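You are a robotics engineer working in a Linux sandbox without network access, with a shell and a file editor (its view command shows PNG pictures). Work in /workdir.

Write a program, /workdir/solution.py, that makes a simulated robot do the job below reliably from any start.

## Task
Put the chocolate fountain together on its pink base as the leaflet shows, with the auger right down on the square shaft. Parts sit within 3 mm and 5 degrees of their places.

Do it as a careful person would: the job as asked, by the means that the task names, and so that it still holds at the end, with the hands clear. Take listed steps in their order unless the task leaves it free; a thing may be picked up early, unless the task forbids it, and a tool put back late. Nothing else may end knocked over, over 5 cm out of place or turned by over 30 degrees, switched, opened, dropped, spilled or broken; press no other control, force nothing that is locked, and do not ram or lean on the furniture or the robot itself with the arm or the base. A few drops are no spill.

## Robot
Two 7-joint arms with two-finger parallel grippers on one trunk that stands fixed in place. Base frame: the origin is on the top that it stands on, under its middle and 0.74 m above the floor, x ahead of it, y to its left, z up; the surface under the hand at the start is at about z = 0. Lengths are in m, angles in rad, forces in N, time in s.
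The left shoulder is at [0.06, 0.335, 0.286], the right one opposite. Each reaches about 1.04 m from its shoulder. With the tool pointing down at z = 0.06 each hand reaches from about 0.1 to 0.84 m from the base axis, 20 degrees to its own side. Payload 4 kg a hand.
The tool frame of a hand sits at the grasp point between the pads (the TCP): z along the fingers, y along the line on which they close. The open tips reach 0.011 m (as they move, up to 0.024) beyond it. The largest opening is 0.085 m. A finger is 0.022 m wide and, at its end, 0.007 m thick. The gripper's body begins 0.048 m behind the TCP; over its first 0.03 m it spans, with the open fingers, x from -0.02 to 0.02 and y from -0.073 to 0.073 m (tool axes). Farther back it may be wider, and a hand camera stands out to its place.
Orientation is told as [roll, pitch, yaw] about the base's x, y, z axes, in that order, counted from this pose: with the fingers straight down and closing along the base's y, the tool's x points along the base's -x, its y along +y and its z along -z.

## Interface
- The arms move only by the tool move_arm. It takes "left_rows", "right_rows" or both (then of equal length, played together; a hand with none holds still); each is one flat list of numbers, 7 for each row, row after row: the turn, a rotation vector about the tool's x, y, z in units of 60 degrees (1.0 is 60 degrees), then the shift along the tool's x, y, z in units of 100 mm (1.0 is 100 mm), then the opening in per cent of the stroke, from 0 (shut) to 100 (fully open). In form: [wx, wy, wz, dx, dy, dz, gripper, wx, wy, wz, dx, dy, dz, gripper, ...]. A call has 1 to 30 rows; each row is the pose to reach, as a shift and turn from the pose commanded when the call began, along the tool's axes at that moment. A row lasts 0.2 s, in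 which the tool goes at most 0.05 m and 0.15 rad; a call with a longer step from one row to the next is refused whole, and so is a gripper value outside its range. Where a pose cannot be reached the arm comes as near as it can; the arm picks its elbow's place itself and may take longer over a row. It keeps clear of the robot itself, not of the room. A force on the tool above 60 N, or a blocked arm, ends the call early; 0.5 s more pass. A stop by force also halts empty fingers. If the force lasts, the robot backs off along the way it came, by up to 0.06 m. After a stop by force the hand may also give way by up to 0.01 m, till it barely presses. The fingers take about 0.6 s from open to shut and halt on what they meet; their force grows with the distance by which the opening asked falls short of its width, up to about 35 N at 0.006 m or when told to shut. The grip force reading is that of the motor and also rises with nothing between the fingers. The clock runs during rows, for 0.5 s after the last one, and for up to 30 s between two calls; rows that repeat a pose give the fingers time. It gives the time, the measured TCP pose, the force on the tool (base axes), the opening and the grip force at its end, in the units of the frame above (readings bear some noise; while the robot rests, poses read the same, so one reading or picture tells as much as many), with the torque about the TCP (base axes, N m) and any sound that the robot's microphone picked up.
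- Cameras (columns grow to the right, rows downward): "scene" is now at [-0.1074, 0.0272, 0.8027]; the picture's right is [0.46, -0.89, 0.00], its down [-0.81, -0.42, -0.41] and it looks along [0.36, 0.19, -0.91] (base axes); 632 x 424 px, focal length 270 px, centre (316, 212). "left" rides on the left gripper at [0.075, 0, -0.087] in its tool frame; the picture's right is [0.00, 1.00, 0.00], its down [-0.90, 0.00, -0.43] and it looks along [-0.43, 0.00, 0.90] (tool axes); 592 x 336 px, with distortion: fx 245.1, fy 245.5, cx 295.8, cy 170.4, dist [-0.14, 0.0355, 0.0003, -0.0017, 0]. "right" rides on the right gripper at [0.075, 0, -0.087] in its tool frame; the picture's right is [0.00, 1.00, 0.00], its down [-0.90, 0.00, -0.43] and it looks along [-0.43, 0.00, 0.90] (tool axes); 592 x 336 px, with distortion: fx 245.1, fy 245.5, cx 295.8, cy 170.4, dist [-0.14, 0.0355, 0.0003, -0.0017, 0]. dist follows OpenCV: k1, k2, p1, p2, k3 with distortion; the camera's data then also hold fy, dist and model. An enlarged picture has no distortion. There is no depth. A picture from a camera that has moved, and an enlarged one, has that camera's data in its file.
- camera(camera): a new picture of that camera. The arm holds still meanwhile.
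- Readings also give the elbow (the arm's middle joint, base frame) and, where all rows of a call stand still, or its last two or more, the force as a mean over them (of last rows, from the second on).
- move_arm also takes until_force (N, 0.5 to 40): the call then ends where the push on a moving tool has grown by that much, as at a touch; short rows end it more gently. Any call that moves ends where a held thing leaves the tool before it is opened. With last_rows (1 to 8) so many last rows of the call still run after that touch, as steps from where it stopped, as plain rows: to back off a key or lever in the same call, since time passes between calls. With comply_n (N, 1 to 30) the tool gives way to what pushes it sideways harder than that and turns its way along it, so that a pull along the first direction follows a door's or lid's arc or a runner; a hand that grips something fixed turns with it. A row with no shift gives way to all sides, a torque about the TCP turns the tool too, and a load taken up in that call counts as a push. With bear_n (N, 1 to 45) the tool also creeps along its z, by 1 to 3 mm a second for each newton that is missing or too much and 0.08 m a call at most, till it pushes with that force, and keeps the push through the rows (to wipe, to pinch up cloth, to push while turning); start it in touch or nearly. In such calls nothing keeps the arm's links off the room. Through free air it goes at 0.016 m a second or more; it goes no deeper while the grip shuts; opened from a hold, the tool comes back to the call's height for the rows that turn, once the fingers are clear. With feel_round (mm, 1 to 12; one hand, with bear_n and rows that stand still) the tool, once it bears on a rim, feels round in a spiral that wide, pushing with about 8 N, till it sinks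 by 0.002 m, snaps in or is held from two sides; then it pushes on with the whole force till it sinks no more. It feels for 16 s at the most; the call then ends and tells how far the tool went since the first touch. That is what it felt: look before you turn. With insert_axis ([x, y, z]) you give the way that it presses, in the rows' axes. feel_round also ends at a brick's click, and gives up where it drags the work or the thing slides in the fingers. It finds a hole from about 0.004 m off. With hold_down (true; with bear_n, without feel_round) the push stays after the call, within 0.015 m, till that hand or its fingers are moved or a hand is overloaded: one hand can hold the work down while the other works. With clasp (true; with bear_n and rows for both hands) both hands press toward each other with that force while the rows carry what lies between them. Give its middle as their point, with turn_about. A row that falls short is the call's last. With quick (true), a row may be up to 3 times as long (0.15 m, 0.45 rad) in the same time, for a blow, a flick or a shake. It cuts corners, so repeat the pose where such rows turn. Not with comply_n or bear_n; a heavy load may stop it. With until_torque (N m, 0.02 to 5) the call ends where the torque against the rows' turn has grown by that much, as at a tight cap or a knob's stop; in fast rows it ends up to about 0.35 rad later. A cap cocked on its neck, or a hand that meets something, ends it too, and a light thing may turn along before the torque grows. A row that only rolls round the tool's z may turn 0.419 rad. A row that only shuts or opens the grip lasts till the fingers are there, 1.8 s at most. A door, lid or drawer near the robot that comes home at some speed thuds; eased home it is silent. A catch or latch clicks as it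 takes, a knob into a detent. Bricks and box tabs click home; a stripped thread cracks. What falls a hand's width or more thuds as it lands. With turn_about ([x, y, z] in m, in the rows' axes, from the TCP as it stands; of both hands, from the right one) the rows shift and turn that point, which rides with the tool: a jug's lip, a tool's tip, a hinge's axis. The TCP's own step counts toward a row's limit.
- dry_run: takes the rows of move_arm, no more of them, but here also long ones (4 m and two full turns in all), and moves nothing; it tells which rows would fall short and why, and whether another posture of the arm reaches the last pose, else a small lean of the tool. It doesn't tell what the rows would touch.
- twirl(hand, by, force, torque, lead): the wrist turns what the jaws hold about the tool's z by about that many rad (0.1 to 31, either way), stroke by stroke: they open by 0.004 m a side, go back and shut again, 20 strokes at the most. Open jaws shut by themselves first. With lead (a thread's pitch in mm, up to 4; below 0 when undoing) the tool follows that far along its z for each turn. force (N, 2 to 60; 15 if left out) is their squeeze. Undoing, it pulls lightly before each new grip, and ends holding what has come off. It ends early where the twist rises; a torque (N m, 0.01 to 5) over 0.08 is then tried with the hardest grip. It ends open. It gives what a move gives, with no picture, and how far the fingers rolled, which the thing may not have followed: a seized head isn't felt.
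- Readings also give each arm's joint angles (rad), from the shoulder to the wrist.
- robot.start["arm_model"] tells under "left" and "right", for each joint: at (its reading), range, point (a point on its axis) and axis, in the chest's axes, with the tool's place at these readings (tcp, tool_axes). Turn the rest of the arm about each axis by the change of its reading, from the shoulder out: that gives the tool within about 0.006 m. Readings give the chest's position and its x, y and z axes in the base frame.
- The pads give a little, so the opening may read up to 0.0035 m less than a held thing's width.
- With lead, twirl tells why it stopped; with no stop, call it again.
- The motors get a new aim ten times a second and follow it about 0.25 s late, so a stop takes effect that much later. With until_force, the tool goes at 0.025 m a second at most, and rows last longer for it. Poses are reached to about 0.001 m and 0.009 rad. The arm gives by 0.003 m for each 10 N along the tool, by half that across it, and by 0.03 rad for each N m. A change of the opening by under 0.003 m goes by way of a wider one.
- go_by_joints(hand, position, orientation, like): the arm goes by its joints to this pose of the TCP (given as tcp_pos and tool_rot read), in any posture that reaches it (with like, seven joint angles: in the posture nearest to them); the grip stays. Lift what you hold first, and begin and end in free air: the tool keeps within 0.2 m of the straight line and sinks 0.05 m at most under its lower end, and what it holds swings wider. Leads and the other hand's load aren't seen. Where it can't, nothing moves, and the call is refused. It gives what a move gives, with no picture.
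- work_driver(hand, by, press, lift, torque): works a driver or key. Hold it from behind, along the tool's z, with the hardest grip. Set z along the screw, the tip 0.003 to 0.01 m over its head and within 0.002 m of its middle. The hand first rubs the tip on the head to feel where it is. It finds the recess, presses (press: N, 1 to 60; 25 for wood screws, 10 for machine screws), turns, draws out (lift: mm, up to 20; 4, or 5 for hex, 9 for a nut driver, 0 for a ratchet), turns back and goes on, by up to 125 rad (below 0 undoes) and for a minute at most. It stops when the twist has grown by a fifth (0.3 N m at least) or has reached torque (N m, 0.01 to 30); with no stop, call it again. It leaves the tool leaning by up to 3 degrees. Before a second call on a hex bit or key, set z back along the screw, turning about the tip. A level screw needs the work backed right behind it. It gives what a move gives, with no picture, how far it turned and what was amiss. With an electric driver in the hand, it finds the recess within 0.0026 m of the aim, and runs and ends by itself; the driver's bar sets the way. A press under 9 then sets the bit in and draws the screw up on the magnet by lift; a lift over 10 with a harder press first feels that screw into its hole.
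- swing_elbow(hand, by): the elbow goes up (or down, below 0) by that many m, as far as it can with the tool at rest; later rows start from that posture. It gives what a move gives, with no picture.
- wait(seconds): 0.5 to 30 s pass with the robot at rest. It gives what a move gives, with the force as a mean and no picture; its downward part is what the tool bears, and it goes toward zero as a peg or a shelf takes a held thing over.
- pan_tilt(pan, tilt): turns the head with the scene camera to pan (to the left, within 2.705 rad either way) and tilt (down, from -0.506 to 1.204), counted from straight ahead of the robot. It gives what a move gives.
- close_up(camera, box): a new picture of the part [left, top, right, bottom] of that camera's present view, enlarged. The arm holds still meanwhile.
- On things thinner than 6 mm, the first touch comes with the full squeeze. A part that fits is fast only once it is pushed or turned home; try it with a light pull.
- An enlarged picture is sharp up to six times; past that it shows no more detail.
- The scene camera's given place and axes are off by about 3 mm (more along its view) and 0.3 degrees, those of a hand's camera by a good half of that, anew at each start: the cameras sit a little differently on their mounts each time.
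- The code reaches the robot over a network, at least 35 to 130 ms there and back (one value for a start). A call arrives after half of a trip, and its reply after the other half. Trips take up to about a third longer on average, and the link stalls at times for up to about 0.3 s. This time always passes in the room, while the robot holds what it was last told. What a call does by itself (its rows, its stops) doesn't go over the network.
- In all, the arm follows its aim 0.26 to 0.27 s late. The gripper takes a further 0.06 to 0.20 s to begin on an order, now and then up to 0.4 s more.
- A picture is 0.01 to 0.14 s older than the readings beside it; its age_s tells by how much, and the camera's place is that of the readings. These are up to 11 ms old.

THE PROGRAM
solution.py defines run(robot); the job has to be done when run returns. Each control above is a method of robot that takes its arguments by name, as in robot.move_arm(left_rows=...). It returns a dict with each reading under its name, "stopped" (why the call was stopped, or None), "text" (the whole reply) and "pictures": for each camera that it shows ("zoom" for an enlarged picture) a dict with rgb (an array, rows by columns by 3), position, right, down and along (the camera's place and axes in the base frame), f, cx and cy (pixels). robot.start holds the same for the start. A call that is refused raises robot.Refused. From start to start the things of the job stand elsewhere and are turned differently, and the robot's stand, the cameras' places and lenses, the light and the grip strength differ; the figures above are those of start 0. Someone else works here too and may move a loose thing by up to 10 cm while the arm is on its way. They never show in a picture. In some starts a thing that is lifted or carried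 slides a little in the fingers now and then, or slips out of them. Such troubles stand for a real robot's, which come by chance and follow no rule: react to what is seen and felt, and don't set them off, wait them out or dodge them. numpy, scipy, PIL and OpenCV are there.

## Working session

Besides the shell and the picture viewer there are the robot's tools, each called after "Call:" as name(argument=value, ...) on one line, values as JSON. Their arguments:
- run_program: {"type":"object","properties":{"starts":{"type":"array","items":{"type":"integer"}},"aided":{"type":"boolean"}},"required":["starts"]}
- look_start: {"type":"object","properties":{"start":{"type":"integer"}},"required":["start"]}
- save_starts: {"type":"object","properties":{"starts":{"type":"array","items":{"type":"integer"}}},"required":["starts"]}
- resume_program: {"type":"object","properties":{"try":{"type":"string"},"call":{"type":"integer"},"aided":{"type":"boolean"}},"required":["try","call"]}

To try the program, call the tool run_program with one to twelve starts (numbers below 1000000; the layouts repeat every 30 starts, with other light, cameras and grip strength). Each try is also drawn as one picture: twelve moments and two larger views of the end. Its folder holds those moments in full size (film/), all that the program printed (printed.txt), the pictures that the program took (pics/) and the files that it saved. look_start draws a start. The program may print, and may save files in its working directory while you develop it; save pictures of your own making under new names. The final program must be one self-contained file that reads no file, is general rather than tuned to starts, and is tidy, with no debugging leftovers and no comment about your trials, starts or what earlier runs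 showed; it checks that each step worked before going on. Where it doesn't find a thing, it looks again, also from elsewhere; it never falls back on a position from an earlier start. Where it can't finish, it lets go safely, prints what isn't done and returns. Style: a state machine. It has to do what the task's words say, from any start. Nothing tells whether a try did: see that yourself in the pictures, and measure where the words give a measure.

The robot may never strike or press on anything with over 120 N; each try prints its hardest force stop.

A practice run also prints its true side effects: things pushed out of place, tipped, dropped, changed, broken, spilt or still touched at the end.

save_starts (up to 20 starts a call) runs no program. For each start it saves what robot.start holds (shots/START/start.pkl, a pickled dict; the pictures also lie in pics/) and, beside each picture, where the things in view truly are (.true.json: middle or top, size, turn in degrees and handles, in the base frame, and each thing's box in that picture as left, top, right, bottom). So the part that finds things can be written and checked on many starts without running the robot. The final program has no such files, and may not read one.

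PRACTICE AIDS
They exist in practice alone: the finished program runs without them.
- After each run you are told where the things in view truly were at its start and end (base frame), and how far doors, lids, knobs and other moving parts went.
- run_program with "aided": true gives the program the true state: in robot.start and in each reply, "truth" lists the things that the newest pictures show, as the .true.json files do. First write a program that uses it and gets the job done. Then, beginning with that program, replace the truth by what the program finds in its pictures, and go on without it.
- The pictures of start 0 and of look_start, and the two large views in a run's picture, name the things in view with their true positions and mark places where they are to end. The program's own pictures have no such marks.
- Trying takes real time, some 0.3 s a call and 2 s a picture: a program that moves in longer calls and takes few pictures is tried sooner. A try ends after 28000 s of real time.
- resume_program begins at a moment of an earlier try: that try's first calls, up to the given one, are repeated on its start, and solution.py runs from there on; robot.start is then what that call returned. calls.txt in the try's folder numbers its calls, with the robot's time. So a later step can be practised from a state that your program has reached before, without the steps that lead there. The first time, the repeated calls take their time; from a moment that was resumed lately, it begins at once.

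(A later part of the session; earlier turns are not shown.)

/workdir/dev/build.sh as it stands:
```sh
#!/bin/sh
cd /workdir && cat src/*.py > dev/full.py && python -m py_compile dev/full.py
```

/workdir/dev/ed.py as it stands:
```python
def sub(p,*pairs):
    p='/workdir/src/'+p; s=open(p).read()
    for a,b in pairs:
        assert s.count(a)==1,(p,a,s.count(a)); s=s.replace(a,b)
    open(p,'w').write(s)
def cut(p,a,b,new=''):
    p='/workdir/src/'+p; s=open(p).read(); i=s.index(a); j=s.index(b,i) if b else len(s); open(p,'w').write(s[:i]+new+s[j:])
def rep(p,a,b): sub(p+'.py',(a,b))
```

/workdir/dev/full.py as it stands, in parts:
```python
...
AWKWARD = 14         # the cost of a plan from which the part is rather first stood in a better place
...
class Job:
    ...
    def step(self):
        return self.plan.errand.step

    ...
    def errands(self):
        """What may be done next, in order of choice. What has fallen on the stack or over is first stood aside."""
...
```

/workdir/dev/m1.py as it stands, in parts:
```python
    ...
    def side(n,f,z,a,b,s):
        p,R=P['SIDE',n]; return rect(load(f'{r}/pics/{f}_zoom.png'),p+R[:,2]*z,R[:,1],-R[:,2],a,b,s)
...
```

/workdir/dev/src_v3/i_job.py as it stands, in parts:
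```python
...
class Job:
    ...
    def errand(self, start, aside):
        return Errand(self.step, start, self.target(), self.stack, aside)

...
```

```bash
cd /workdir/dev; cat > e16.py <<'EOF'
from ed import rep
rep('i_job', '''        plans, just_moved = [], self.plan and self.plan.errand.aside
''', '''        plans = []
''')
rep('i_job', '''(np.inf if just_moved or errands[0].aside else AWKWARD)''', '''(np.inf if errands[0].aside or plan.errand.step.part is self.put_aside else AWKWARD)''')
rep('i_job', '''self.plan = self.gauged_by = None''', '''self.plan = self.gauged_by = self.put_aside = None''')
rep('i_job', '''        """Stands the part on the table, or lets it tip on to its foot or its side."""
''', '''        """Stands the part on the table, or lets it tip on to its foot or its side."""
        self.put_aside = self.part
''')
EOF
python e16.py; cd ..; sh dev/build.sh; cp dev/full.py solution.py; cp dev/full.py dev/final_v11.py; rm -r dev/src_v11; cp -r src dev/src_v11; awk 'length>120' solution.py; cd dev; python s4.py 0 1 3,4
```

```text
0 large tier gauge right  11.2 [ 0.16  0.91  0.09  2.26  2.09 -1.14  0.06] [r4 g0.005] 5
0 middle tier approach left aside 2.8 [ 1.33  0.88 -0.81  1.4   0.42  1.27  2.13] [l3 g0.018] [l3 g0.015 lean16 z0.14 out-0.17] landed True [0.43 0.37 0.05] 16
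```

Call:
run_program(starts=[318,319,320,321,322,323,324,325,326,327,328,329])

```text
start 318: the program ran to its end; ended at 748 s after 352 calls; force stops 0; side effects: none; picture: runs/047_start318/film.png
truly, at the start (base frame, m): fountain base middle [0.155, -0.04, 0.042], turned -154.0 degrees; fountain basin middle [0.282, 0.213, 0.018], turned 89.0 degrees; fountain auger middle [0.161, 0.348, 0.083], turned -66.0 degrees; fountain tower middle [0.508, 0.205, 0.078], turned 72.0 degrees; large fountain tier middle [0.209, -0.217, 0.018], turned -99.0 degrees; middle fountain tier middle [0.206, -0.382, 0.016], turned -98.0 degrees; small fountain tier middle [0.315, -0.586, 0.015], turned 76.0 degrees; fountain crown middle [0.305, 0.38, 0.014], turned -109.0 degrees; auger stabiliser middle [0.323, -0.216, 0.017], turned -90.0 degrees; leaflet middle [0.528, -0.143, 0.133], turned -84.0 degrees
truly, at the end (base frame, m): fountain base middle [0.155, -0.04, 0.042], turned -154.0 degrees; fountain basin middle [0.154, -0.039, 0.074], turned -150.0 degrees; fountain auger middle [0.154, -0.039, 0.152], turned -64.0 degrees; fountain tower middle [0.154, -0.04, 0.138], turned 53.0 degrees; large fountain tier middle [0.154, -0.04, 0.118], turned -83.0 degrees; middle fountain tier middle [0.155, -0.04, 0.154], turned -120.0 degrees; small fountain tier middle [0.154, -0.04, 0.187], turned -166.0 degrees; fountain crown middle [0.153, -0.04, 0.219], turned -98.0 degrees; auger stabiliser middle [0.154, -0.04, 0.235], turned -50.0 degrees
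The fountain is together.

start 319: the program ran to its end; ended at 785 s after 352 calls; force stops 0; side effects: none; picture: runs/047_start319/film.png
truly, at the start (base frame, m): fountain base middle [0.3, 0.01, 0.042], turned -96.0 degrees; fountain basin middle [0.3, 0.193, 0.018], turned -95.0 degrees; fountain auger middle [0.263, 0.467, 0.083], turned -88.0 degrees; large fountain tier middle [0.215, -0.147, 0.018], turned -93.0 degrees; middle fountain tier middle [0.38, -0.212, 0.016], turned 99.0 degrees; small fountain tier middle [0.22, -0.279, 0.015], turned -48.0 degrees; fountain crown middle [0.158, 0.247, 0.014], turned -2.0 degrees; auger stabiliser middle [0.416, -0.322, 0.017], turned 113.0 degrees; leaflet middle [0.559, 0.075, 0.133], turned -89.0 degrees
truly, at the end (base frame, m): fountain base middle [0.3, 0.01, 0.042], turned -96.0 degrees; fountain basin middle [0.299, 0.01, 0.074], turned -95.0 degrees; fountain auger middle [0.299, 0.01, 0.152], turned -6.0 degrees; fountain tower middle [0.3, 0.01, 0.138], turned 115.0 degrees; large fountain tier middle [0.3, 0.01, 0.118], turned -108.0 degrees; middle fountain tier middle [0.299, 0.01, 0.154], turned 99.0 degrees; small fountain tier middle [0.3, 0.009, 0.187], turned -71.0 degrees; fountain crown middle [0.3, 0.01, 0.219], turned -77.0 degrees; auger stabiliser middle [0.3, 0.01, 0.235], turned 75.0 degrees
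The fountain is together.

start 320: the program ran to its end; ended at 793 s after 370 calls; force stops 0; side effects: none; picture: runs/047_start320/film.png
truly, at the start (base frame, m): fountain base middle [0.221, 0.053, 0.042], turned 21.0 degrees; fountain basin middle [0.258, 0.253, 0.018], turned -90.0 degrees; fountain auger middle [0.336, 0.394, 0.083], turned -97.0 degrees; fountain tower middle [0.503, 0.249, 0.078], turned -130.0 degrees; large fountain tier middle [0.145, -0.152, 0.018], turned -147.0 degrees; middle fountain tier middle [0.216, -0.403, 0.016], turned 144.0 degrees; small fountain tier middle [0.414, -0.38, 0.015], turned 71.0 degrees; fountain crown middle [0.216, 0.396, 0.014], turned 51.0 degrees; auger stabiliser middle [0.343, -0.14, 0.017], turned -74.0 degrees; leaflet middle [0.521, -0.062, 0.133], turned -78.0 degrees
truly, at the end (base frame, m): fountain base middle [0.221, 0.053, 0.042], turned 21.0 degrees; fountain basin middle [0.221, 0.052, 0.074], turned -98.0 degrees; fountain auger middle [0.221, 0.053, 0.152], turned -160.0 degrees; fountain tower middle [0.22, 0.053, 0.138], turned 178.0 degrees; large fountain tier middle [0.221, 0.054, 0.118], turned -104.0 degrees; middle fountain tier middle [0.221, 0.053, 0.154], turned 105.0 degrees; small fountain tier middle [0.22, 0.054, 0.187], turned 24.0 degrees; fountain crown middle [0.22, 0.053, 0.219], turned 76.0 degrees; auger stabiliser middle [0.22, 0.052, 0.235], turned -136.0 degrees
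The fountain is together.

start 321: the program ran to its end; ended at 949 s after 442 calls; force stops 0; side effects: none; picture: runs/047_start321/film.png
truly, at the start (base frame, m): fountain base middle [0.296, 0.113, 0.042], turned -35.0 degrees; fountain basin middle [0.337, 0.392, 0.018], turned -173.0 degrees; fountain auger middle [0.546, 0.336, 0.083], turned -155.0 degrees; fountain tower middle [0.646, 0.348, 0.078], turned -87.0 degrees; large fountain tier middle [0.17, -0.013, 0.018], turned -141.0 degrees; middle fountain tier middle [-0.083, -0.108, 0.016], turned -137.0 degrees; small fountain tier middle [0.085, -0.154, 0.015], turned -74.0 degrees; fountain crown middle [0.493, 0.234, 0.014], turned 44.0 degrees; auger stabiliser middle [0.11, 0.129, 0.017], turned 32.0 degrees; leaflet middle [0.536, -0.001, 0.133], turned -136.0 degrees
truly, at the end (base frame, m): fountain base middle [0.296, 0.113, 0.042], turned -35.0 degrees; fountain basin middle [0.296, 0.112, 0.074], turned 167.0 degrees; fountain auger middle [0.295, 0.113, 0.152], turned -123.0 degrees; fountain tower middle [0.295, 0.113, 0.138], turned -116.0 degrees; large fountain tier middle [0.296, 0.113, 0.118], turned -170.0 degrees; middle fountain tier middle [0.295, 0.113, 0.154], turned -94.0 degrees; small fountain tier middle [0.295, 0.113, 0.187], turned -62.0 degrees; fountain crown middle [0.296, 0.112, 0.219], turned 78.0 degrees; auger stabiliser middle [0.296, 0.114, 0.235], turned 49.0 degrees
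The fountain is together.

start 322: the program ran to its end; ended at 691 s after 309 calls; force stops 0; side effects: none; picture: runs/047_start322/film.png
truly, at the start (base frame, m): fountain base middle [0.23, -0.107, 0.042], turned 89.0 degrees; fountain basin middle [0.17, 0.137, 0.018], turned 83.0 degrees; fountain auger middle [0.238, 0.349, 0.083], turned -87.0 degrees; fountain tower middle [0.374, 0.276, 0.078], turned -112.0 degrees; large fountain tier middle [0.2, -0.293, 0.018], turned -117.0 degrees; middle fountain tier middle [0.44, -0.365, 0.016], turned -29.0 degrees; small fountain tier middle [0.391, -0.519, 0.015], turned -167.0 degrees; fountain crown middle [0.314, 0.125, 0.014], turned -123.0 degrees; leaflet middle [0.565, 0.012, 0.133], turned -95.0 degrees; leaflet middle [0.921, -0.1, 0.133], turned 90.0 degrees
truly, at the end (base frame, m): fountain base middle [0.23, -0.107, 0.042], turned 89.0 degrees; fountain basin middle [0.23, -0.107, 0.074], turned 126.0 degrees; fountain auger middle [0.229, -0.107, 0.152], turned 0.0 degrees; fountain tower middle [0.229, -0.106, 0.138], turned -170.0 degrees; large fountain tier middle [0.229, -0.106, 0.118], turned -132.0 degrees; middle fountain tier middle [0.23, -0.107, 0.154], turned 18.0 degrees; small fountain tier middle [0.23, -0.106, 0.187], turned -49.0 degrees; fountain crown middle [0.23, -0.106, 0.219], turned -145.0 degrees; auger stabiliser middle [0.229, -0.108, 0.235], turned -47.0 degrees
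The fountain is together.

start 323: the program ran to its end; ended at 817 s after 389 calls; force stops 0; side effects: none; picture: runs/047_start323/film.png
truly, at the start (base frame, m): fountain base middle [0.292, 0.056, 0.042], turned 57.0 degrees; fountain basin middle [0.427, 0.321, 0.018], turned -7.0 degrees; fountain auger middle [0.24, 0.334, 0.083], turned -113.0 degrees; fountain tower middle [0.279, 0.522, 0.078], turned -139.0 degrees; large fountain tier middle [0.104, -0.146, 0.018], turned -31.0 degrees; middle fountain tier middle [0.303, -0.213, 0.016], turned 103.0 degrees; small fountain tier middle [0.314, -0.356, 0.015], turned -89.0 degrees; fountain crown middle [0.199, 0.403, 0.014], turned 23.0 degrees; auger stabiliser middle [0.431, -0.099, 0.017], turned -62.0 degrees; leaflet middle [0.582, -0.11, 0.133], turned -92.0 degrees
truly, at the end (base frame, m): fountain base middle [0.292, 0.056, 0.042], turned 57.0 degrees; fountain basin middle [0.292, 0.057, 0.074], turned 97.0 degrees; fountain auger middle [0.292, 0.056, 0.152], turned -33.0 degrees; fountain tower middle [0.292, 0.057, 0.138], turned -151.0 degrees; large fountain tier middle [0.292, 0.058, 0.118], turned -9.0 degrees; middle fountain tier middle [0.291, 0.057, 0.154], turned 106.0 degrees; small fountain tier middle [0.292, 0.057, 0.187], turned -98.0 degrees; fountain crown middle [0.292, 0.056, 0.219], turned -12.0 degrees; auger stabiliser middle [0.293, 0.056, 0.235], turned -46.0 degrees
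The fountain is together.

start 324: the program ran to its end; ended at 841 s after 384 calls; force stops 0; side effects: none; picture: runs/047_start324/film.png
truly, at the start (base frame, m): fountain base middle [0.22, 0.199, 0.042], turned -97.0 degrees; fountain basin middle [0.335, 0.434, 0.018], turned 10.0 degrees; fountain auger middle [0.203, 0.54, 0.083], turned -73.0 degrees; fountain tower middle [0.135, 0.594, 0.078], turned 171.0 degrees; large fountain tier middle [0.33, 0.029, 0.018], turned 95.0 degrees; middle fountain tier middle [0.161, -0.142, 0.016], turned 30.0 degrees; small fountain tier middle [0.328, -0.157, 0.015], turned -91.0 degrees; fountain crown middle [0.404, 0.593, 0.014], turned 86.0 degrees; auger stabiliser middle [0.362, 0.204, 0.017], turned -94.0 degrees; leaflet middle [0.593, 0.23, 0.133], turned -89.0 degrees
truly, at the end (base frame, m): fountain base middle [0.221, 0.199, 0.042], turned -97.0 degrees; fountain basin middle [0.221, 0.199, 0.074], turned 76.0 degrees; fountain auger middle [0.221, 0.199, 0.152], turned -96.0 degrees; fountain tower middle [0.221, 0.199, 0.138], turned 52.0 degrees; large fountain tier middle [0.222, 0.199, 0.118], turned 79.0 degrees; middle fountain tier middle [0.222, 0.199, 0.154], turned 22.0 degrees; small fountain tier middle [0.222, 0.199, 0.187], turned 14.0 degrees; fountain crown middle [0.221, 0.2, 0.219], turned 56.0 degrees; auger stabiliser middle [0.22, 0.199, 0.235], turned -61.0 degrees
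The fountain is together.

start 325: the program ran to its end; ended at 773 s after 388 calls; force stops 0; side effects: none; picture: runs/047_start325/film.png
truly, at the start (base frame, m): fountain base middle [0.224, -0.096, 0.042], turned -87.0 degrees; fountain basin middle [0.304, 0.12, 0.018], turned -96.0 degrees; fountain auger middle [0.311, 0.362, 0.083], turned -82.0 degrees; fountain tower middle [0.204, 0.312, 0.078], turned -18.0 degrees; large fountain tier middle [0.254, -0.279, 0.018], turned -51.0 degrees; middle fountain tier middle [0.44, -0.413, 0.016], turned 170.0 degrees; small fountain tier middle [0.34, -0.562, 0.015], turned 75.0 degrees; fountain crown middle [0.48, 0.164, 0.014], turned -170.0 degrees; auger stabiliser middle [0.322, -0.462, 0.017], turned -65.0 degrees; leaflet middle [0.553, -0.13, 0.133], turned -89.0 degrees
truly, at the end (base frame, m): fountain base middle [0.224, -0.096, 0.042], turned -87.0 degrees; fountain basin middle [0.224, -0.096, 0.074], turned -27.0 degrees; fountain auger middle [0.224, -0.096, 0.152], turned 3.0 degrees; fountain tower middle [0.224, -0.096, 0.138], turned 22.0 degrees; large fountain tier middle [0.224, -0.095, 0.118], turned -47.0 degrees; middle fountain tier middle [0.223, -0.095, 0.154], turned -93.0 degrees; small fountain tier middle [0.224, -0.096, 0.187], turned 140.0 degrees; fountain crown middle [0.224, -0.096, 0.219], turned -113.0 degrees; auger stabiliser middle [0.224, -0.096, 0.235], turned 39.0 degrees
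The fountain is together.

start 326: the program ran to its end; ended at 860 s after 387 calls; force stops 0; side effects: none; picture: runs/047_start326/film.png
truly, at the start (base frame, m): fountain base middle [0.242, -0.098, 0.042], turned -88.0 degrees; fountain basin middle [0.171, 0.088, 0.018], turned 171.0 degrees; fountain auger middle [0.392, 0.197, 0.083], turned -97.0 degrees; fountain tower middle [0.219, 0.247, 0.078], turned -19.0 degrees; large fountain tier middle [0.071, -0.158, 0.018], turned 9.0 degrees; middle fountain tier middle [0.331, -0.381, 0.016], turned -113.0 degrees; small fountain tier middle [0.301, -0.6, 0.015], turned 75.0 degrees; fountain crown middle [0.539, 0.237, 0.014], turned 145.0 degrees; auger stabiliser middle [0.144, -0.324, 0.017], turned 11.0 degrees; leaflet middle [0.566, -0.171, 0.133], turned -80.0 degrees; leaflet middle [0.921, -0.1, 0.133], turned 90.0 degrees
truly, at the end (base frame, m): fountain base middle [0.242, -0.098, 0.042], turned -88.0 degrees; fountain basin middle [0.242, -0.098, 0.074], turned -155.0 degrees; fountain auger middle [0.242, -0.098, 0.152], turned -88.0 degrees; fountain tower middle [0.243, -0.098, 0.138], turned -33.0 degrees; large fountain tier middle [0.243, -0.098, 0.118], turned 108.0 degrees; middle fountain tier middle [0.243, -0.098, 0.154], turned -134.0 degrees; small fountain tier middle [0.243, -0.098, 0.187], turned 159.0 degrees; fountain crown middle [0.242, -0.098, 0.219], turned -125.0 degrees; auger stabiliser middle [0.242, -0.099, 0.235], turned 174.0 degrees
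The fountain is together.

start 327: the program ran to its end; ended at 721 s after 320 calls; force stops 0; side effects: none; picture: runs/047_start327/film.png
truly, at the start (base frame, m): fountain base middle [0.147, 0.084, 0.042], turned -106.0 degrees; fountain basin middle [0.359, 0.159, 0.018], turned 171.0 degrees; fountain auger middle [0.318, 0.431, 0.083], turned -127.0 degrees; large fountain tier middle [0.213, -0.104, 0.018], turned 4.0 degrees; middle fountain tier middle [0.431, -0.309, 0.016], turned 72.0 degrees; small fountain tier middle [0.263, -0.414, 0.015], turned 11.0 degrees; fountain crown middle [0.393, 0.533, 0.014], turned 74.0 degrees; auger stabiliser middle [0.385, -0.152, 0.017], turned 126.0 degrees; leaflet middle [0.58, 0.124, 0.133], turned -92.0 degrees
truly, at the end (base frame, m): fountain base middle [0.147, 0.084, 0.042], turned -106.0 degrees; fountain basin middle [0.147, 0.084, 0.074], turned -118.0 degrees; fountain auger middle [0.147, 0.084, 0.152], turned -16.0 degrees; fountain tower middle [0.148, 0.085, 0.138], turned -52.0 degrees; large fountain tier middle [0.147, 0.085, 0.118], turned -13.0 degrees; middle fountain tier middle [0.147, 0.085, 0.154], turned -1.0 degrees; small fountain tier middle [0.147, 0.084, 0.187], turned -54.0 degrees; fountain crown middle [0.148, 0.084, 0.219], turned 36.0 degrees; auger stabiliser middle [0.148, 0.085, 0.235], turned 147.0 degrees
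The fountain is together.

start 328: the program ran to its end; ended at 767 s after 327 calls; force stops 0; side effects: none; picture: runs/047_start328/film.png
truly, at the start (base frame, m): fountain base middle [0.225, -0.206, 0.042], turned -179.0 degrees; fountain basin middle [0.181, 0.003, 0.018], turned -115.0 degrees; fountain auger middle [0.29, 0.34, 0.083], turned -120.0 degrees; fountain tower middle [0.072, 0.233, 0.078], turned 121.0 degrees; large fountain tier middle [0.235, -0.38, 0.018], turned 172.0 degrees; middle fountain tier middle [0.475, -0.494, 0.016], turned 112.0 degrees; small fountain tier middle [0.215, -0.545, 0.015], turned -88.0 degrees; fountain crown middle [0.242, 0.242, 0.014], turned 152.0 degrees; auger stabiliser middle [0.4, -0.147, 0.017], turned 173.0 degrees; leaflet middle [0.583, -0.146, 0.133], turned -89.0 degrees
truly, at the end (base frame, m): fountain base middle [0.225, -0.206, 0.042], turned -179.0 degrees; fountain basin middle [0.225, -0.206, 0.074], turned -68.0 degrees; fountain auger middle [0.224, -0.206, 0.152], turned -89.0 degrees; fountain tower middle [0.225, -0.206, 0.138], turned -100.0 degrees; large fountain tier middle [0.224, -0.206, 0.118], turned 170.0 degrees; middle fountain tier middle [0.225, -0.206, 0.154], turned 65.0 degrees; small fountain tier middle [0.225, -0.206, 0.187], turned 9.0 degrees; fountain crown middle [0.225, -0.207, 0.219], turned 142.0 degrees; auger stabiliser middle [0.224, -0.206, 0.235], turned -108.0 degrees
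The fountain is together.

start 329: the program ran to its end; ended at 714 s after 320 calls; force stops 0; side effects: none; picture: runs/047_start329/film.png
truly, at the start (base frame, m): fountain base middle [0.279, 0.093, 0.042], turned 169.0 degrees; fountain basin middle [0.311, 0.281, 0.018], turned -92.0 degrees; fountain auger middle [0.25, 0.451, 0.083], turned -93.0 degrees; large fountain tier middle [0.377, -0.086, 0.018], turned -68.0 degrees; middle fountain tier middle [0.161, -0.219, 0.016], turned -118.0 degrees; small fountain tier middle [0.195, -0.405, 0.015], turned 137.0 degrees; fountain crown middle [0.435, 0.479, 0.014], turned -44.0 degrees; auger stabiliser middle [0.132, 0.028, 0.017], turned 164.0 degrees; leaflet middle [0.581, 0.157, 0.133], turned -94.0 degrees
truly, at the end (base frame, m): fountain base middle [0.279, 0.093, 0.042], turned 169.0 degrees; fountain basin middle [0.279, 0.093, 0.074], turned -93.0 degrees; fountain auger middle [0.279, 0.093, 0.152], turned -102.0 degrees; fountain tower middle [0.279, 0.094, 0.138], turned -29.0 degrees; large fountain tier middle [0.278, 0.095, 0.118], turned -65.0 degrees; middle fountain tier middle [0.279, 0.094, 0.154], turned -152.0 degrees; small fountain tier middle [0.279, 0.094, 0.187], turned 74.0 degrees; fountain crown middle [0.279, 0.093, 0.219], turned -96.0 degrees; auger stabiliser middle [0.278, 0.093, 0.235], turned 123.0 degrees
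The fountain is together.
```

```bash
cd /workdir; cmp solution.py runs/047_start318/solution.py && echo same; python - <<'EOF'
import glob,json,cv2,numpy as np,re
ims=[]
for d in sorted(glob.glob('runs/047_*')):
    im=cv2.imread(d+'/film.png')[600:,20:620]; im=cv2.resize(cv2.imread(sorted(glob.glob(d+'/film/*.png'))[-1]),(474,318)); cv2.putText(im,d[-3:],(5,22),0,.7,(0,255,255),2); ims.append(im)
cv2.imwrite('pics/a.png',np.vstack([np.hstack(ims[i:i+4]) for i in(0,4,8)]))
# call signatures before each later table scan (>=6 close-ups in a row); logged runs serve as the key
for d in sorted(glob.glob('runs/046_*'))+sorted(glob.glob('runs/047_*')):
    L=[l.split() for l in open(d+'/calls.txt')]; s=''.join({'move_arm':'m','go_by_joints':'g','close_up':'z'}.get(l[3],'?') for l in L)
    hits=[(m.start(),L[m.start()][1],s[max(0,m.start()-26):m.end()+6]) for m in re.finditer('z{6,}',s) if m.start()>60]
    key=''
    if '046' in d: key=[l.strip()[:34] for l in open(d+'/log.txt') if '!!' in l]
    print(d[5:],key); [print('     ',h) for h in hits]
EOF
```

```text
same
046_start111 ['!! MOVED base [0.296, 0.113, 0.042', '#278 !! REAL DROP small tier bring']
      (283, '664.0', 'mmmmzzggggzmgzmmzmzmmmmmggzzzzzzzzzzzzgggzzg')
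046_start141 []
046_start155 ['!! MOVED stabiliser [0.37, -0.352,']
      (341, '756.2', 'mmmmmmmmmmmmmzzzmggzmmzmggzzzzzzzzggzmgg')
046_start171 ['#90 !! REAL DROP basin bring [341.', '#279 !! REAL DROP middle tier set_', '!! MOVED crown [0.493, 0.234, 0.01']
      (95, '226.2', 'zgzgzggzzzmggzmmzmzmmmmmggzzzzzzzzzzzzzzggzzzg')
      (284, '659.5', 'ggggmgggzmmzmmmzgggzmmmmggzzzzzzzzzzzggzzgg')
      (381, '852.8', 'mmzzmmmmmmmmmzzzmggzmmzmggzzzzzzzzzzggzzgg')
046_start201 []
046_start21 ['!! MOVED basin [0.337, 0.392, 0.01', '#237 !! REAL DROP middle tier remo']
      (79, '165.6', 'ggzggzgzgzgzzzzmggzmmzmgggzzzzzzzzzzggzmgz')
      (244, '542.8', 'mzzgggggmgggzmmzmmmmmmggggzzzzzzzzzzzzzgggggg')
046_start231 []
046_start261 []
046_start40 ['!! MOVED basin [0.242, 0.121, 0.01']
      (80, '163.8', 'gggzggzgzgzggzzzmggzmmzmggzzzzzzzzggzmgz')
046_start55 []
046_start56 []
046_start81 []
047_start318 
      (280, '626.0', 'mmzzmmmmmmmmmzzzmgzmmzmgggzzzzzzzzzggzzgg')
047_start319 
047_start320 
047_start321 
      (87, '186.1', 'zggzggzgzgzgzzzmggzmmzmgggzzzzzzzzzzggzmgg')
      (117, '235.6', 'zzzzzzggzmggzmmzmzmmmmmgggzzzzzzzzzzzzzggzzgg')
047_start322 
047_start323 
      (242, '569.5', 'mmmmmmmzzzmggzmmzmzmmmmmggzzzzzzzzzzggzzgg')
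      (334, '737.9', 'mmmzzggggzmggzmmzmzmmmmmggzzzzzzzzzzzzzzzzzzzzzzgggzzg')
047_start324 
047_start325 
      (97, '195.0', 'zzmmmmmmmmmmmzzzmggzmmzmggzzzzzzzzzzzzzzzzzggzzgg')
      (291, '581.0', 'mmmmmmmmmmmzzzmggggzmmzmggzzzzzzzzggzmgg')
047_start326 
      (274, '642.8', 'mmmmmmzzzmggzmmzmzmmmmmmggzzzzzzzzzzggzzgg')
047_start327 
047_start328 
047_start329 
```

View /workdir/pics/a.png

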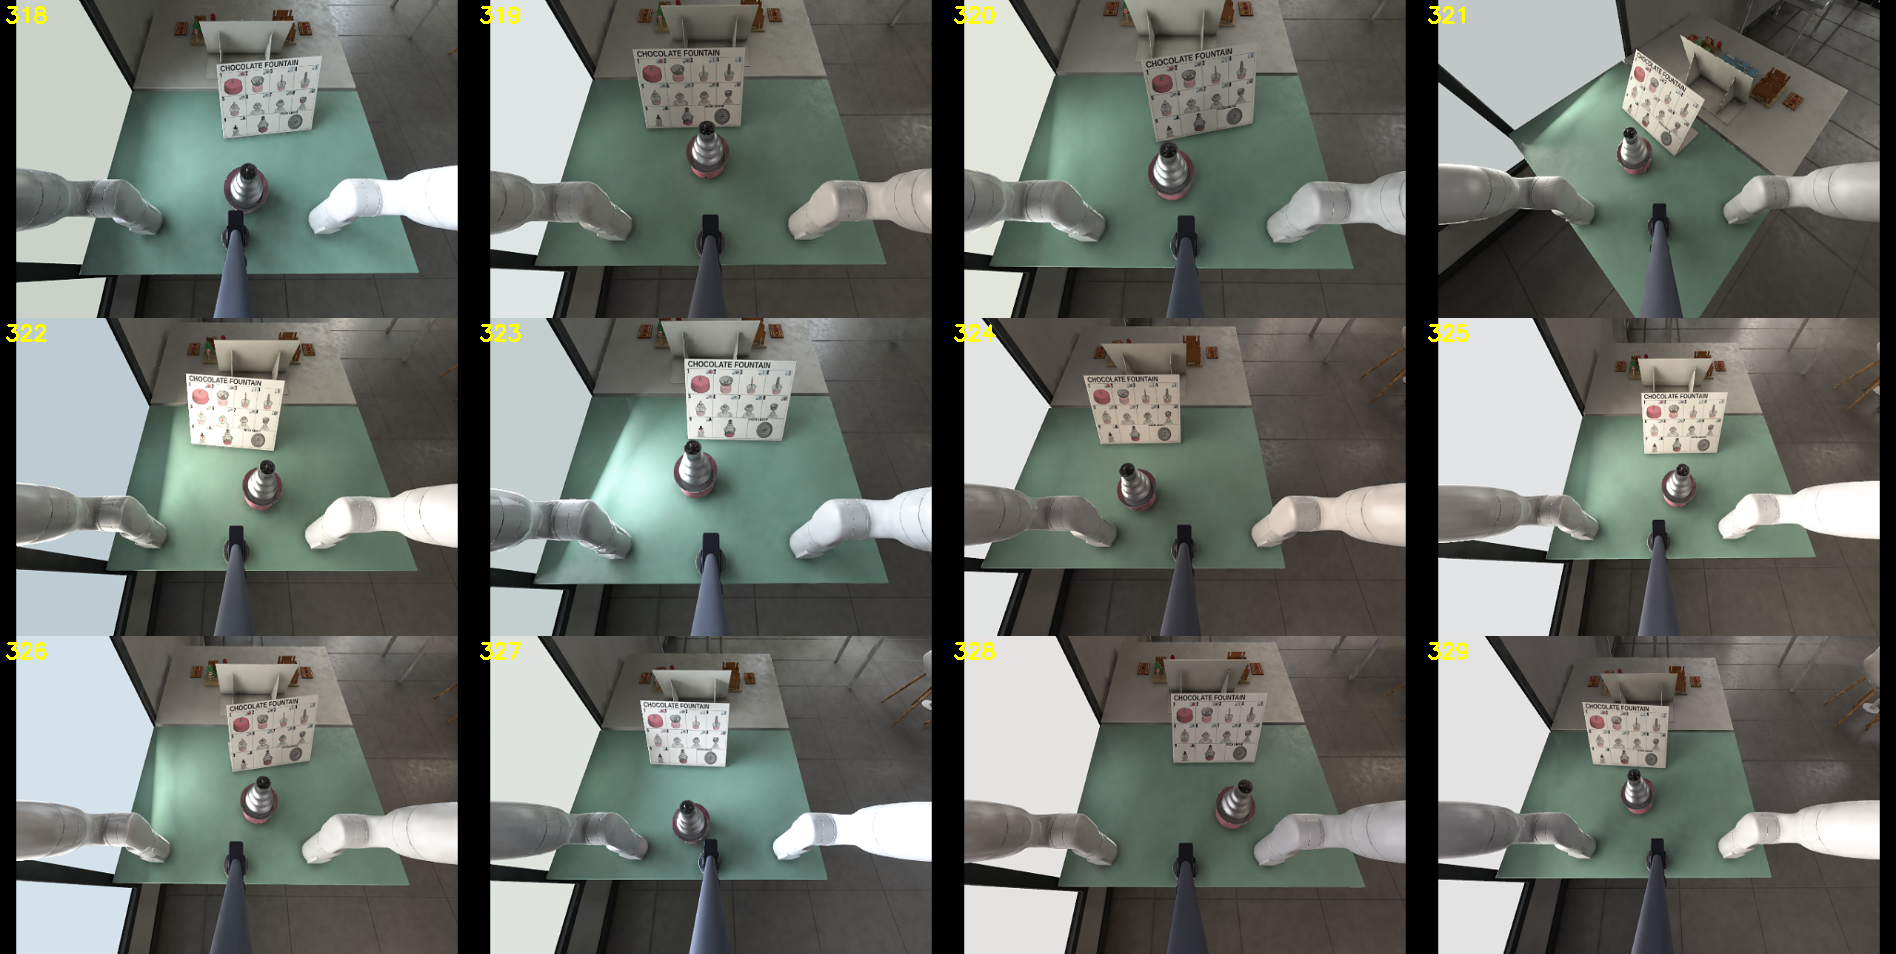

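Call:
run_program(starts=[300,301,302,303,304,306,307,308,309,311,312,313])

```text
start 300: the program ran to its end; ended at 1024 s after 439 calls; force stops 0; side effects: none; picture: runs/048_start300/film.png
truly, at the start (base frame, m): fountain base middle [0.147, 0.201, 0.042], turned -1.0 degrees; fountain basin middle [0.224, 0.433, 0.018], turned 81.0 degrees; fountain auger middle [0.376, 0.555, 0.083], turned -59.0 degrees; fountain tower middle [0.307, 0.249, 0.078], turned -26.0 degrees; large fountain tier middle [0.26, 0.042, 0.018], turned -97.0 degrees; middle fountain tier middle [0.295, -0.145, 0.016], turned -124.0 degrees; small fountain tier middle [0.114, -0.229, 0.015], turned -2.0 degrees; fountain crown middle [0.175, 0.661, 0.014], turned -137.0 degrees; auger stabiliser middle [0.351, 0.171, 0.017], turned 17.0 degrees; leaflet middle [0.599, 0.272, 0.133], turned -89.0 degrees
truly, at the end (base frame, m): fountain base middle [0.147, 0.201, 0.042], turned -1.0 degrees; fountain basin middle [0.147, 0.2, 0.074], turned 121.0 degrees; fountain auger middle [0.147, 0.2, 0.152], turned 89.0 degrees; fountain tower middle [0.147, 0.201, 0.138], turned -31.0 degrees; large fountain tier middle [0.147, 0.201, 0.118], turned -100.0 degrees; middle fountain tier middle [0.147, 0.201, 0.154], turned -129.0 degrees; small fountain tier middle [0.148, 0.2, 0.187], turned -28.0 degrees; fountain crown middle [0.146, 0.201, 0.219], turned 117.0 degrees; auger stabiliser middle [0.147, 0.201, 0.235], turned 54.0 degrees
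The fountain is together.

start 301: the program ran to its end; ended at 808 s after 397 calls; force stops 0; side effects: none; picture: runs/048_start301/film.png
truly, at the start (base frame, m): fountain base middle [0.303, 0.123, 0.042], turned -82.0 degrees; fountain basin middle [0.265, 0.33, 0.018], turned -92.0 degrees; fountain auger middle [0.343, 0.543, 0.083], turned -92.0 degrees; fountain tower middle [0.406, 0.506, 0.078], turned -5.0 degrees; large fountain tier middle [0.131, 0.053, 0.018], turned -12.0 degrees; middle fountain tier middle [0.093, -0.158, 0.016], turned 64.0 degrees; small fountain tier middle [0.314, -0.388, 0.015], turned 143.0 degrees; fountain crown middle [0.47, 0.363, 0.014], turned -2.0 degrees; auger stabiliser middle [0.249, -0.225, 0.017], turned 1.0 degrees; leaflet middle [0.578, 0.083, 0.133], turned -102.0 degrees
truly, at the end (base frame, m): fountain base middle [0.303, 0.123, 0.042], turned -82.0 degrees; fountain basin middle [0.304, 0.123, 0.074], turned -92.0 degrees; fountain auger middle [0.303, 0.123, 0.152], turned -82.0 degrees; fountain tower middle [0.304, 0.123, 0.138], turned 3.0 degrees; large fountain tier middle [0.304, 0.123, 0.118], turned -35.0 degrees; middle fountain tier middle [0.303, 0.123, 0.154], turned 7.0 degrees; small fountain tier middle [0.303, 0.123, 0.187], turned 107.0 degrees; fountain crown middle [0.303, 0.122, 0.219], turned -57.0 degrees; auger stabiliser middle [0.302, 0.122, 0.235], turned -14.0 degrees
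The fountain is together.

start 302: the program ran to its end; ended at 717 s after 326 calls; force stops 0; side effects: none; picture: runs/048_start302/film.png
truly, at the start (base frame, m): fountain base middle [0.243, 0.269, 0.042], turned -59.0 degrees; fountain basin middle [0.236, 0.507, 0.018], turned -179.0 degrees; fountain auger middle [0.148, 0.625, 0.083], turned -71.0 degrees; fountain tower middle [0.444, 0.518, 0.078], turned -142.0 degrees; large fountain tier middle [0.205, 0.077, 0.018], turned -90.0 degrees; middle fountain tier middle [0.359, -0.001, 0.016], turned 89.0 degrees; small fountain tier middle [0.171, -0.297, 0.015], turned 103.0 degrees; fountain crown middle [0.273, 0.687, 0.014], turned -61.0 degrees; auger stabiliser middle [0.413, -0.232, 0.017], turned 115.0 degrees; leaflet middle [0.585, 0.209, 0.133], turned -85.0 degrees
truly, at the end (base frame, m): fountain base middle [0.243, 0.269, 0.042], turned -59.0 degrees; fountain basin middle [0.243, 0.27, 0.074], turned -129.0 degrees; fountain auger middle [0.243, 0.269, 0.152], turned -149.0 degrees; fountain tower middle [0.244, 0.269, 0.138], turned -66.0 degrees; large fountain tier middle [0.243, 0.269, 0.118], turned -99.0 degrees; middle fountain tier middle [0.243, 0.269, 0.154], turned 79.0 degrees; small fountain tier middle [0.244, 0.268, 0.187], turned 129.0 degrees; fountain crown middle [0.244, 0.269, 0.219], turned -145.0 degrees; auger stabiliser middle [0.243, 0.27, 0.235], turned 179.0 degrees
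The fountain is together.

start 303: the program ran to its end; ended at 1129 s after 497 calls; force stops 0; side effects: none; picture: runs/048_start303/film.png
truly, at the start (base frame, m): fountain base middle [0.15, 0.152, 0.042], turned 176.0 degrees; fountain basin middle [0.346, 0.211, 0.018], turned 12.0 degrees; fountain auger middle [0.19, 0.547, 0.083], turned -57.0 degrees; fountain tower middle [0.379, 0.379, 0.078], turned -118.0 degrees; large fountain tier middle [0.359, 0.023, 0.018], turned -171.0 degrees; middle fountain tier middle [0.485, -0.19, 0.016], turned 3.0 degrees; small fountain tier middle [0.223, -0.376, 0.015], turned -39.0 degrees; fountain crown middle [0.369, 0.538, 0.014], turned -6.0 degrees; auger stabiliser middle [0.353, -0.103, 0.017], turned 174.0 degrees; leaflet middle [0.574, 0.119, 0.133], turned -86.0 degrees
truly, at the end (base frame, m): fountain base middle [0.15, 0.152, 0.042], turned 176.0 degrees; fountain basin middle [0.15, 0.153, 0.074], turned 43.0 degrees; fountain auger middle [0.15, 0.152, 0.152], turned -94.0 degrees; fountain tower middle [0.15, 0.152, 0.138], turned -153.0 degrees; large fountain tier middle [0.15, 0.152, 0.118], turned -139.0 degrees; middle fountain tier middle [0.149, 0.152, 0.154], turned 28.0 degrees; small fountain tier middle [0.15, 0.153, 0.187], turned -105.0 degrees; fountain crown middle [0.15, 0.153, 0.219], turned -106.0 degrees; auger stabiliser middle [0.15, 0.153, 0.235], turned -81.0 degrees
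The fountain is together.

start 304: the program ran to its end; ended at 741 s after 347 calls; force stops 0; side effects: none; picture: runs/048_start304/film.png
truly, at the start (base frame, m): fountain base middle [0.224, 0.008, 0.042], turned 36.0 degrees; fountain basin middle [0.285, 0.2, 0.018], turned -90.0 degrees; fountain auger middle [0.275, 0.43, 0.083], turned -55.0 degrees; fountain tower middle [0.255, 0.505, 0.078], turned -21.0 degrees; large fountain tier middle [0.249, -0.174, 0.018], turned -78.0 degrees; middle fountain tier middle [0.383, -0.259, 0.016], turned -92.0 degrees; small fountain tier middle [0.205, -0.46, 0.015], turned 84.0 degrees; fountain crown middle [0.283, 0.354, 0.014], turned 80.0 degrees; auger stabiliser middle [0.228, -0.357, 0.017], turned 97.0 degrees; leaflet middle [0.543, 0.119, 0.133], turned -106.0 degrees
truly, at the end (base frame, m): fountain base middle [0.224, 0.008, 0.042], turned 36.0 degrees; fountain basin middle [0.224, 0.007, 0.074], turned -91.0 degrees; fountain auger middle [0.224, 0.008, 0.152], turned 36.0 degrees; fountain tower middle [0.225, 0.008, 0.138], turned 19.0 degrees; large fountain tier middle [0.224, 0.009, 0.118], turned -101.0 degrees; middle fountain tier middle [0.224, 0.008, 0.154], turned -48.0 degrees; small fountain tier middle [0.224, 0.008, 0.187], turned -116.0 degrees; fountain crown middle [0.224, 0.008, 0.219], turned 75.0 degrees; auger stabiliser middle [0.224, 0.009, 0.235], turned 116.0 degrees
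The fountain is together.

start 306: the program ran to its end; ended at 784 s after 353 calls; force stops 0; side effects: none; picture: runs/048_start306/film.png
truly, at the start (base frame, m): fountain base middle [0.276, 0.144, 0.042], turned -156.0 degrees; fountain basin middle [0.36, 0.377, 0.018], turned -172.0 degrees; fountain auger middle [0.224, 0.454, 0.083], turned -72.0 degrees; fountain tower middle [0.396, 0.545, 0.078], turned 94.0 degrees; large fountain tier middle [0.274, -0.045, 0.018], turned -104.0 degrees; middle fountain tier middle [0.081, -0.166, 0.016], turned -148.0 degrees; small fountain tier middle [0.348, -0.217, 0.015], turned 97.0 degrees; auger stabiliser middle [0.246, -0.326, 0.017], turned 107.0 degrees; leaflet middle [0.567, 0.009, 0.133], turned -99.0 degrees
truly, at the end (base frame, m): fountain base middle [0.276, 0.144, 0.042], turned -156.0 degrees; fountain basin middle [0.277, 0.144, 0.074], turned -110.0 degrees; fountain auger middle [0.277, 0.145, 0.152], turned -156.0 degrees; fountain tower middle [0.276, 0.145, 0.138], turned 33.0 degrees; large fountain tier middle [0.276, 0.145, 0.118], turned -97.0 degrees; middle fountain tier middle [0.276, 0.145, 0.154], turned 127.0 degrees; small fountain tier middle [0.277, 0.145, 0.187], turned 51.0 degrees; fountain crown middle [0.277, 0.146, 0.219], turned 5.0 degrees; auger stabiliser middle [0.277, 0.146, 0.235], turned 80.0 degrees
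The fountain is together.

start 307: the program ran to its end; ended at 723 s after 338 calls; force stops 0; side effects: none; picture: runs/048_start307/film.png
truly, at the start (base frame, m): fountain base middle [0.267, 0.04, 0.042], turned -71.0 degrees; fountain basin middle [0.22, 0.24, 0.018], turned 90.0 degrees; fountain auger middle [0.353, 0.459, 0.083], turned -119.0 degrees; fountain tower middle [0.202, 0.405, 0.078], turned 122.0 degrees; large fountain tier middle [0.213, -0.183, 0.018], turned 134.0 degrees; middle fountain tier middle [0.433, -0.224, 0.016], turned -98.0 degrees; small fountain tier middle [0.235, -0.462, 0.015], turned -73.0 degrees; fountain crown middle [0.417, 0.04, 0.014], turned -147.0 degrees; auger stabiliser middle [0.354, -0.1, 0.017], turned 153.0 degrees; leaflet middle [0.577, 0.068, 0.133], turned -91.0 degrees
truly, at the end (base frame, m): fountain base middle [0.267, 0.04, 0.042], turned -71.0 degrees; fountain basin middle [0.266, 0.04, 0.074], turned 75.0 degrees; fountain auger middle [0.267, 0.04, 0.152], turned 19.0 degrees; fountain tower middle [0.267, 0.04, 0.138], turned 99.0 degrees; large fountain tier middle [0.267, 0.04, 0.118], turned 113.0 degrees; middle fountain tier middle [0.266, 0.04, 0.154], turned -69.0 degrees; small fountain tier middle [0.267, 0.04, 0.187], turned -122.0 degrees; fountain crown middle [0.267, 0.041, 0.219], turned -108.0 degrees; auger stabiliser middle [0.266, 0.04, 0.235], turned 165.0 degrees
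The fountain is together.

start 308: the program ran to its end; ended at 680 s after 318 calls; force stops 0; side effects: none; picture: runs/048_start308/film.png
truly, at the start (base frame, m): fountain base middle [0.263, 0.202, 0.042], turned -90.0 degrees; fountain basin middle [0.32, 0.433, 0.018], turned -175.0 degrees; fountain tower middle [0.126, 0.628, 0.078], turned 126.0 degrees; large fountain tier middle [0.057, 0.174, 0.018], turned -110.0 degrees; middle fountain tier middle [0.199, -0.105, 0.016], turned -79.0 degrees; small fountain tier middle [0.453, -0.141, 0.015], turned -128.0 degrees; fountain crown middle [0.403, 0.253, 0.014], turned -5.0 degrees; auger stabiliser middle [0.278, 0.005, 0.017], turned -156.0 degrees; leaflet middle [0.567, 0.246, 0.133], turned -92.0 degrees
truly, at the end (base frame, m): fountain base middle [0.263, 0.202, 0.042], turned -90.0 degrees; fountain basin middle [0.263, 0.202, 0.074], turned -108.0 degrees; fountain auger middle [0.263, 0.203, 0.152], turned -180.0 degrees; fountain tower middle [0.263, 0.203, 0.138], turned 70.0 degrees; large fountain tier middle [0.262, 0.204, 0.118], turned -10.0 degrees; middle fountain tier middle [0.263, 0.203, 0.154], turned -62.0 degrees; small fountain tier middle [0.264, 0.203, 0.187], turned -47.0 degrees; fountain crown middle [0.262, 0.203, 0.219], turned 36.0 degrees; auger stabiliser middle [0.262, 0.202, 0.235], turned -154.0 degrees
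The fountain is together.

start 309: the program ran to its end; ended at 696 s after 317 calls; force stops 0; side effects: none; picture: runs/048_start309/film.png
truly, at the start (base frame, m): fountain base middle [0.178, -0.139, 0.042], turned 120.0 degrees; fountain basin middle [0.181, 0.15, 0.018], turned 54.0 degrees; fountain auger middle [0.307, 0.395, 0.083], turned -73.0 degrees; fountain tower middle [0.217, 0.341, 0.078], turned 45.0 degrees; large fountain tier middle [0.361, -0.152, 0.018], turned -83.0 degrees; middle fountain tier middle [0.444, -0.31, 0.016], turned 70.0 degrees; small fountain tier middle [0.316, -0.464, 0.015], turned -56.0 degrees; fountain crown middle [0.4, 0.274, 0.014], turned -81.0 degrees; auger stabiliser middle [0.358, 0.051, 0.017], turned -59.0 degrees; leaflet middle [0.571, -0.002, 0.133], turned -89.0 degrees
truly, at the end (base frame, m): fountain base middle [0.178, -0.139, 0.042], turned 120.0 degrees; fountain basin middle [0.179, -0.14, 0.074], turned 125.0 degrees; fountain auger middle [0.178, -0.139, 0.152], turned -60.0 degrees; fountain tower middle [0.179, -0.139, 0.138], turned 72.0 degrees; large fountain tier middle [0.178, -0.139, 0.118], turned -137.0 degrees; middle fountain tier middle [0.179, -0.139, 0.154], turned -11.0 degrees; small fountain tier middle [0.179, -0.139, 0.187], turned -138.0 degrees; fountain crown middle [0.179, -0.139, 0.219], turned -95.0 degrees; auger stabiliser middle [0.179, -0.14, 0.235], turned -73.0 degrees
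The fountain is together.

start 311: the program ran to its end; ended at 770 s after 355 calls; force stops 0; side effects: none; picture: runs/048_start311/film.png
truly, at the start (base frame, m): fountain base middle [0.438, -0.059, 0.042], turned 168.0 degrees; fountain basin middle [0.499, -0.308, 0.018], turned -118.0 degrees; fountain auger middle [0.325, -0.364, 0.083], turned 107.0 degrees; fountain tower middle [0.347, -0.55, 0.078], turned 56.0 degrees; large fountain tier middle [0.424, 0.135, 0.018], turned 107.0 degrees; middle fountain tier middle [0.298, 0.367, 0.016], turned 122.0 degrees; small fountain tier middle [0.453, 0.32, 0.015], turned 38.0 degrees; fountain crown middle [0.265, -0.434, 0.014], turned -51.0 degrees; auger stabiliser middle [0.242, 0.235, 0.017], turned 30.0 degrees; leaflet middle [0.194, -0.028, 0.133], turned 93.0 degrees
truly, at the end (base frame, m): fountain base middle [0.438, -0.059, 0.042], turned 168.0 degrees; fountain basin middle [0.438, -0.06, 0.074], turned -93.0 degrees; fountain auger middle [0.438, -0.059, 0.152], turned 168.0 degrees; fountain tower middle [0.438, -0.06, 0.138], turned 157.0 degrees; large fountain tier middle [0.438, -0.06, 0.118], turned 105.0 degrees; middle fountain tier middle [0.438, -0.06, 0.154], turned 25.0 degrees; small fountain tier middle [0.438, -0.059, 0.187], turned 29.0 degrees; fountain crown middle [0.438, -0.059, 0.219], turned -69.0 degrees; auger stabiliser middle [0.438, -0.059, 0.235], turned 104.0 degrees
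The fountain is together.

start 312: the program ran to its end; ended at 730 s after 338 calls; force stops 0; side effects: none; picture: runs/048_start312/film.png
truly, at the start (base frame, m): fountain base middle [0.243, -0.105, 0.042], turned -94.0 degrees; fountain basin middle [0.274, 0.108, 0.018], turned 94.0 degrees; fountain auger middle [0.153, 0.25, 0.083], turned -118.0 degrees; fountain tower middle [0.403, 0.251, 0.078], turned -70.0 degrees; large fountain tier middle [0.29, -0.269, 0.018], turned -94.0 degrees; middle fountain tier middle [0.163, -0.432, 0.016], turned -105.0 degrees; small fountain tier middle [0.459, -0.377, 0.015], turned -7.0 degrees; fountain crown middle [0.194, 0.358, 0.014], turned -105.0 degrees; auger stabiliser middle [0.407, -0.048, 0.017], turned 11.0 degrees; leaflet middle [0.582, -0.085, 0.133], turned -80.0 degrees
truly, at the end (base frame, m): fountain base middle [0.243, -0.105, 0.042], turned -94.0 degrees; fountain basin middle [0.242, -0.106, 0.074], turned 145.0 degrees; fountain auger middle [0.242, -0.106, 0.152], turned -94.0 degrees; fountain tower middle [0.242, -0.105, 0.138], turned -106.0 degrees; large fountain tier middle [0.242, -0.105, 0.118], turned -73.0 degrees; middle fountain tier middle [0.243, -0.105, 0.154], turned -100.0 degrees; small fountain tier middle [0.242, -0.105, 0.187], turned -31.0 degrees; fountain crown middle [0.242, -0.105, 0.219], turned -64.0 degrees; auger stabiliser middle [0.242, -0.105, 0.235], turned -73.0 degrees
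The fountain is together.

start 313: the program ran to its end; ended at 1068 s after 558 calls; force stops 0; side effects: none; picture: runs/048_start313/film.png
truly, at the start (base frame, m): fountain base middle [0.192, 0.038, 0.042], turned 112.0 degrees; fountain basin middle [0.259, 0.273, 0.018], turned -99.0 degrees; fountain tower middle [0.406, 0.437, 0.078], turned -2.0 degrees; large fountain tier middle [0.258, -0.147, 0.018], turned -72.0 degrees; middle fountain tier middle [0.428, -0.323, 0.016], turned -31.0 degrees; small fountain tier middle [0.237, -0.422, 0.015], turned 97.0 degrees; fountain crown middle [0.391, 0.54, 0.014], turned -95.0 degrees; auger stabiliser middle [0.229, -0.275, 0.017], turned -35.0 degrees; leaflet middle [0.539, 0.155, 0.133], turned -81.0 degrees
truly, at the end (base frame, m): fountain base middle [0.192, 0.038, 0.042], turned 112.0 degrees; fountain basin middle [0.191, 0.038, 0.074], turned -108.0 degrees; fountain auger middle [0.192, 0.039, 0.152], turned -68.0 degrees; fountain tower middle [0.192, 0.039, 0.138], turned 43.0 degrees; large fountain tier middle [0.192, 0.038, 0.118], turned -81.0 degrees; middle fountain tier middle [0.193, 0.038, 0.154], turned -100.0 degrees; small fountain tier middle [0.192, 0.039, 0.187], turned 21.0 degrees; fountain crown middle [0.192, 0.039, 0.219], turned -155.0 degrees; auger stabiliser middle [0.193, 0.038, 0.235], turned -65.0 degrees
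The fountain is together.
```

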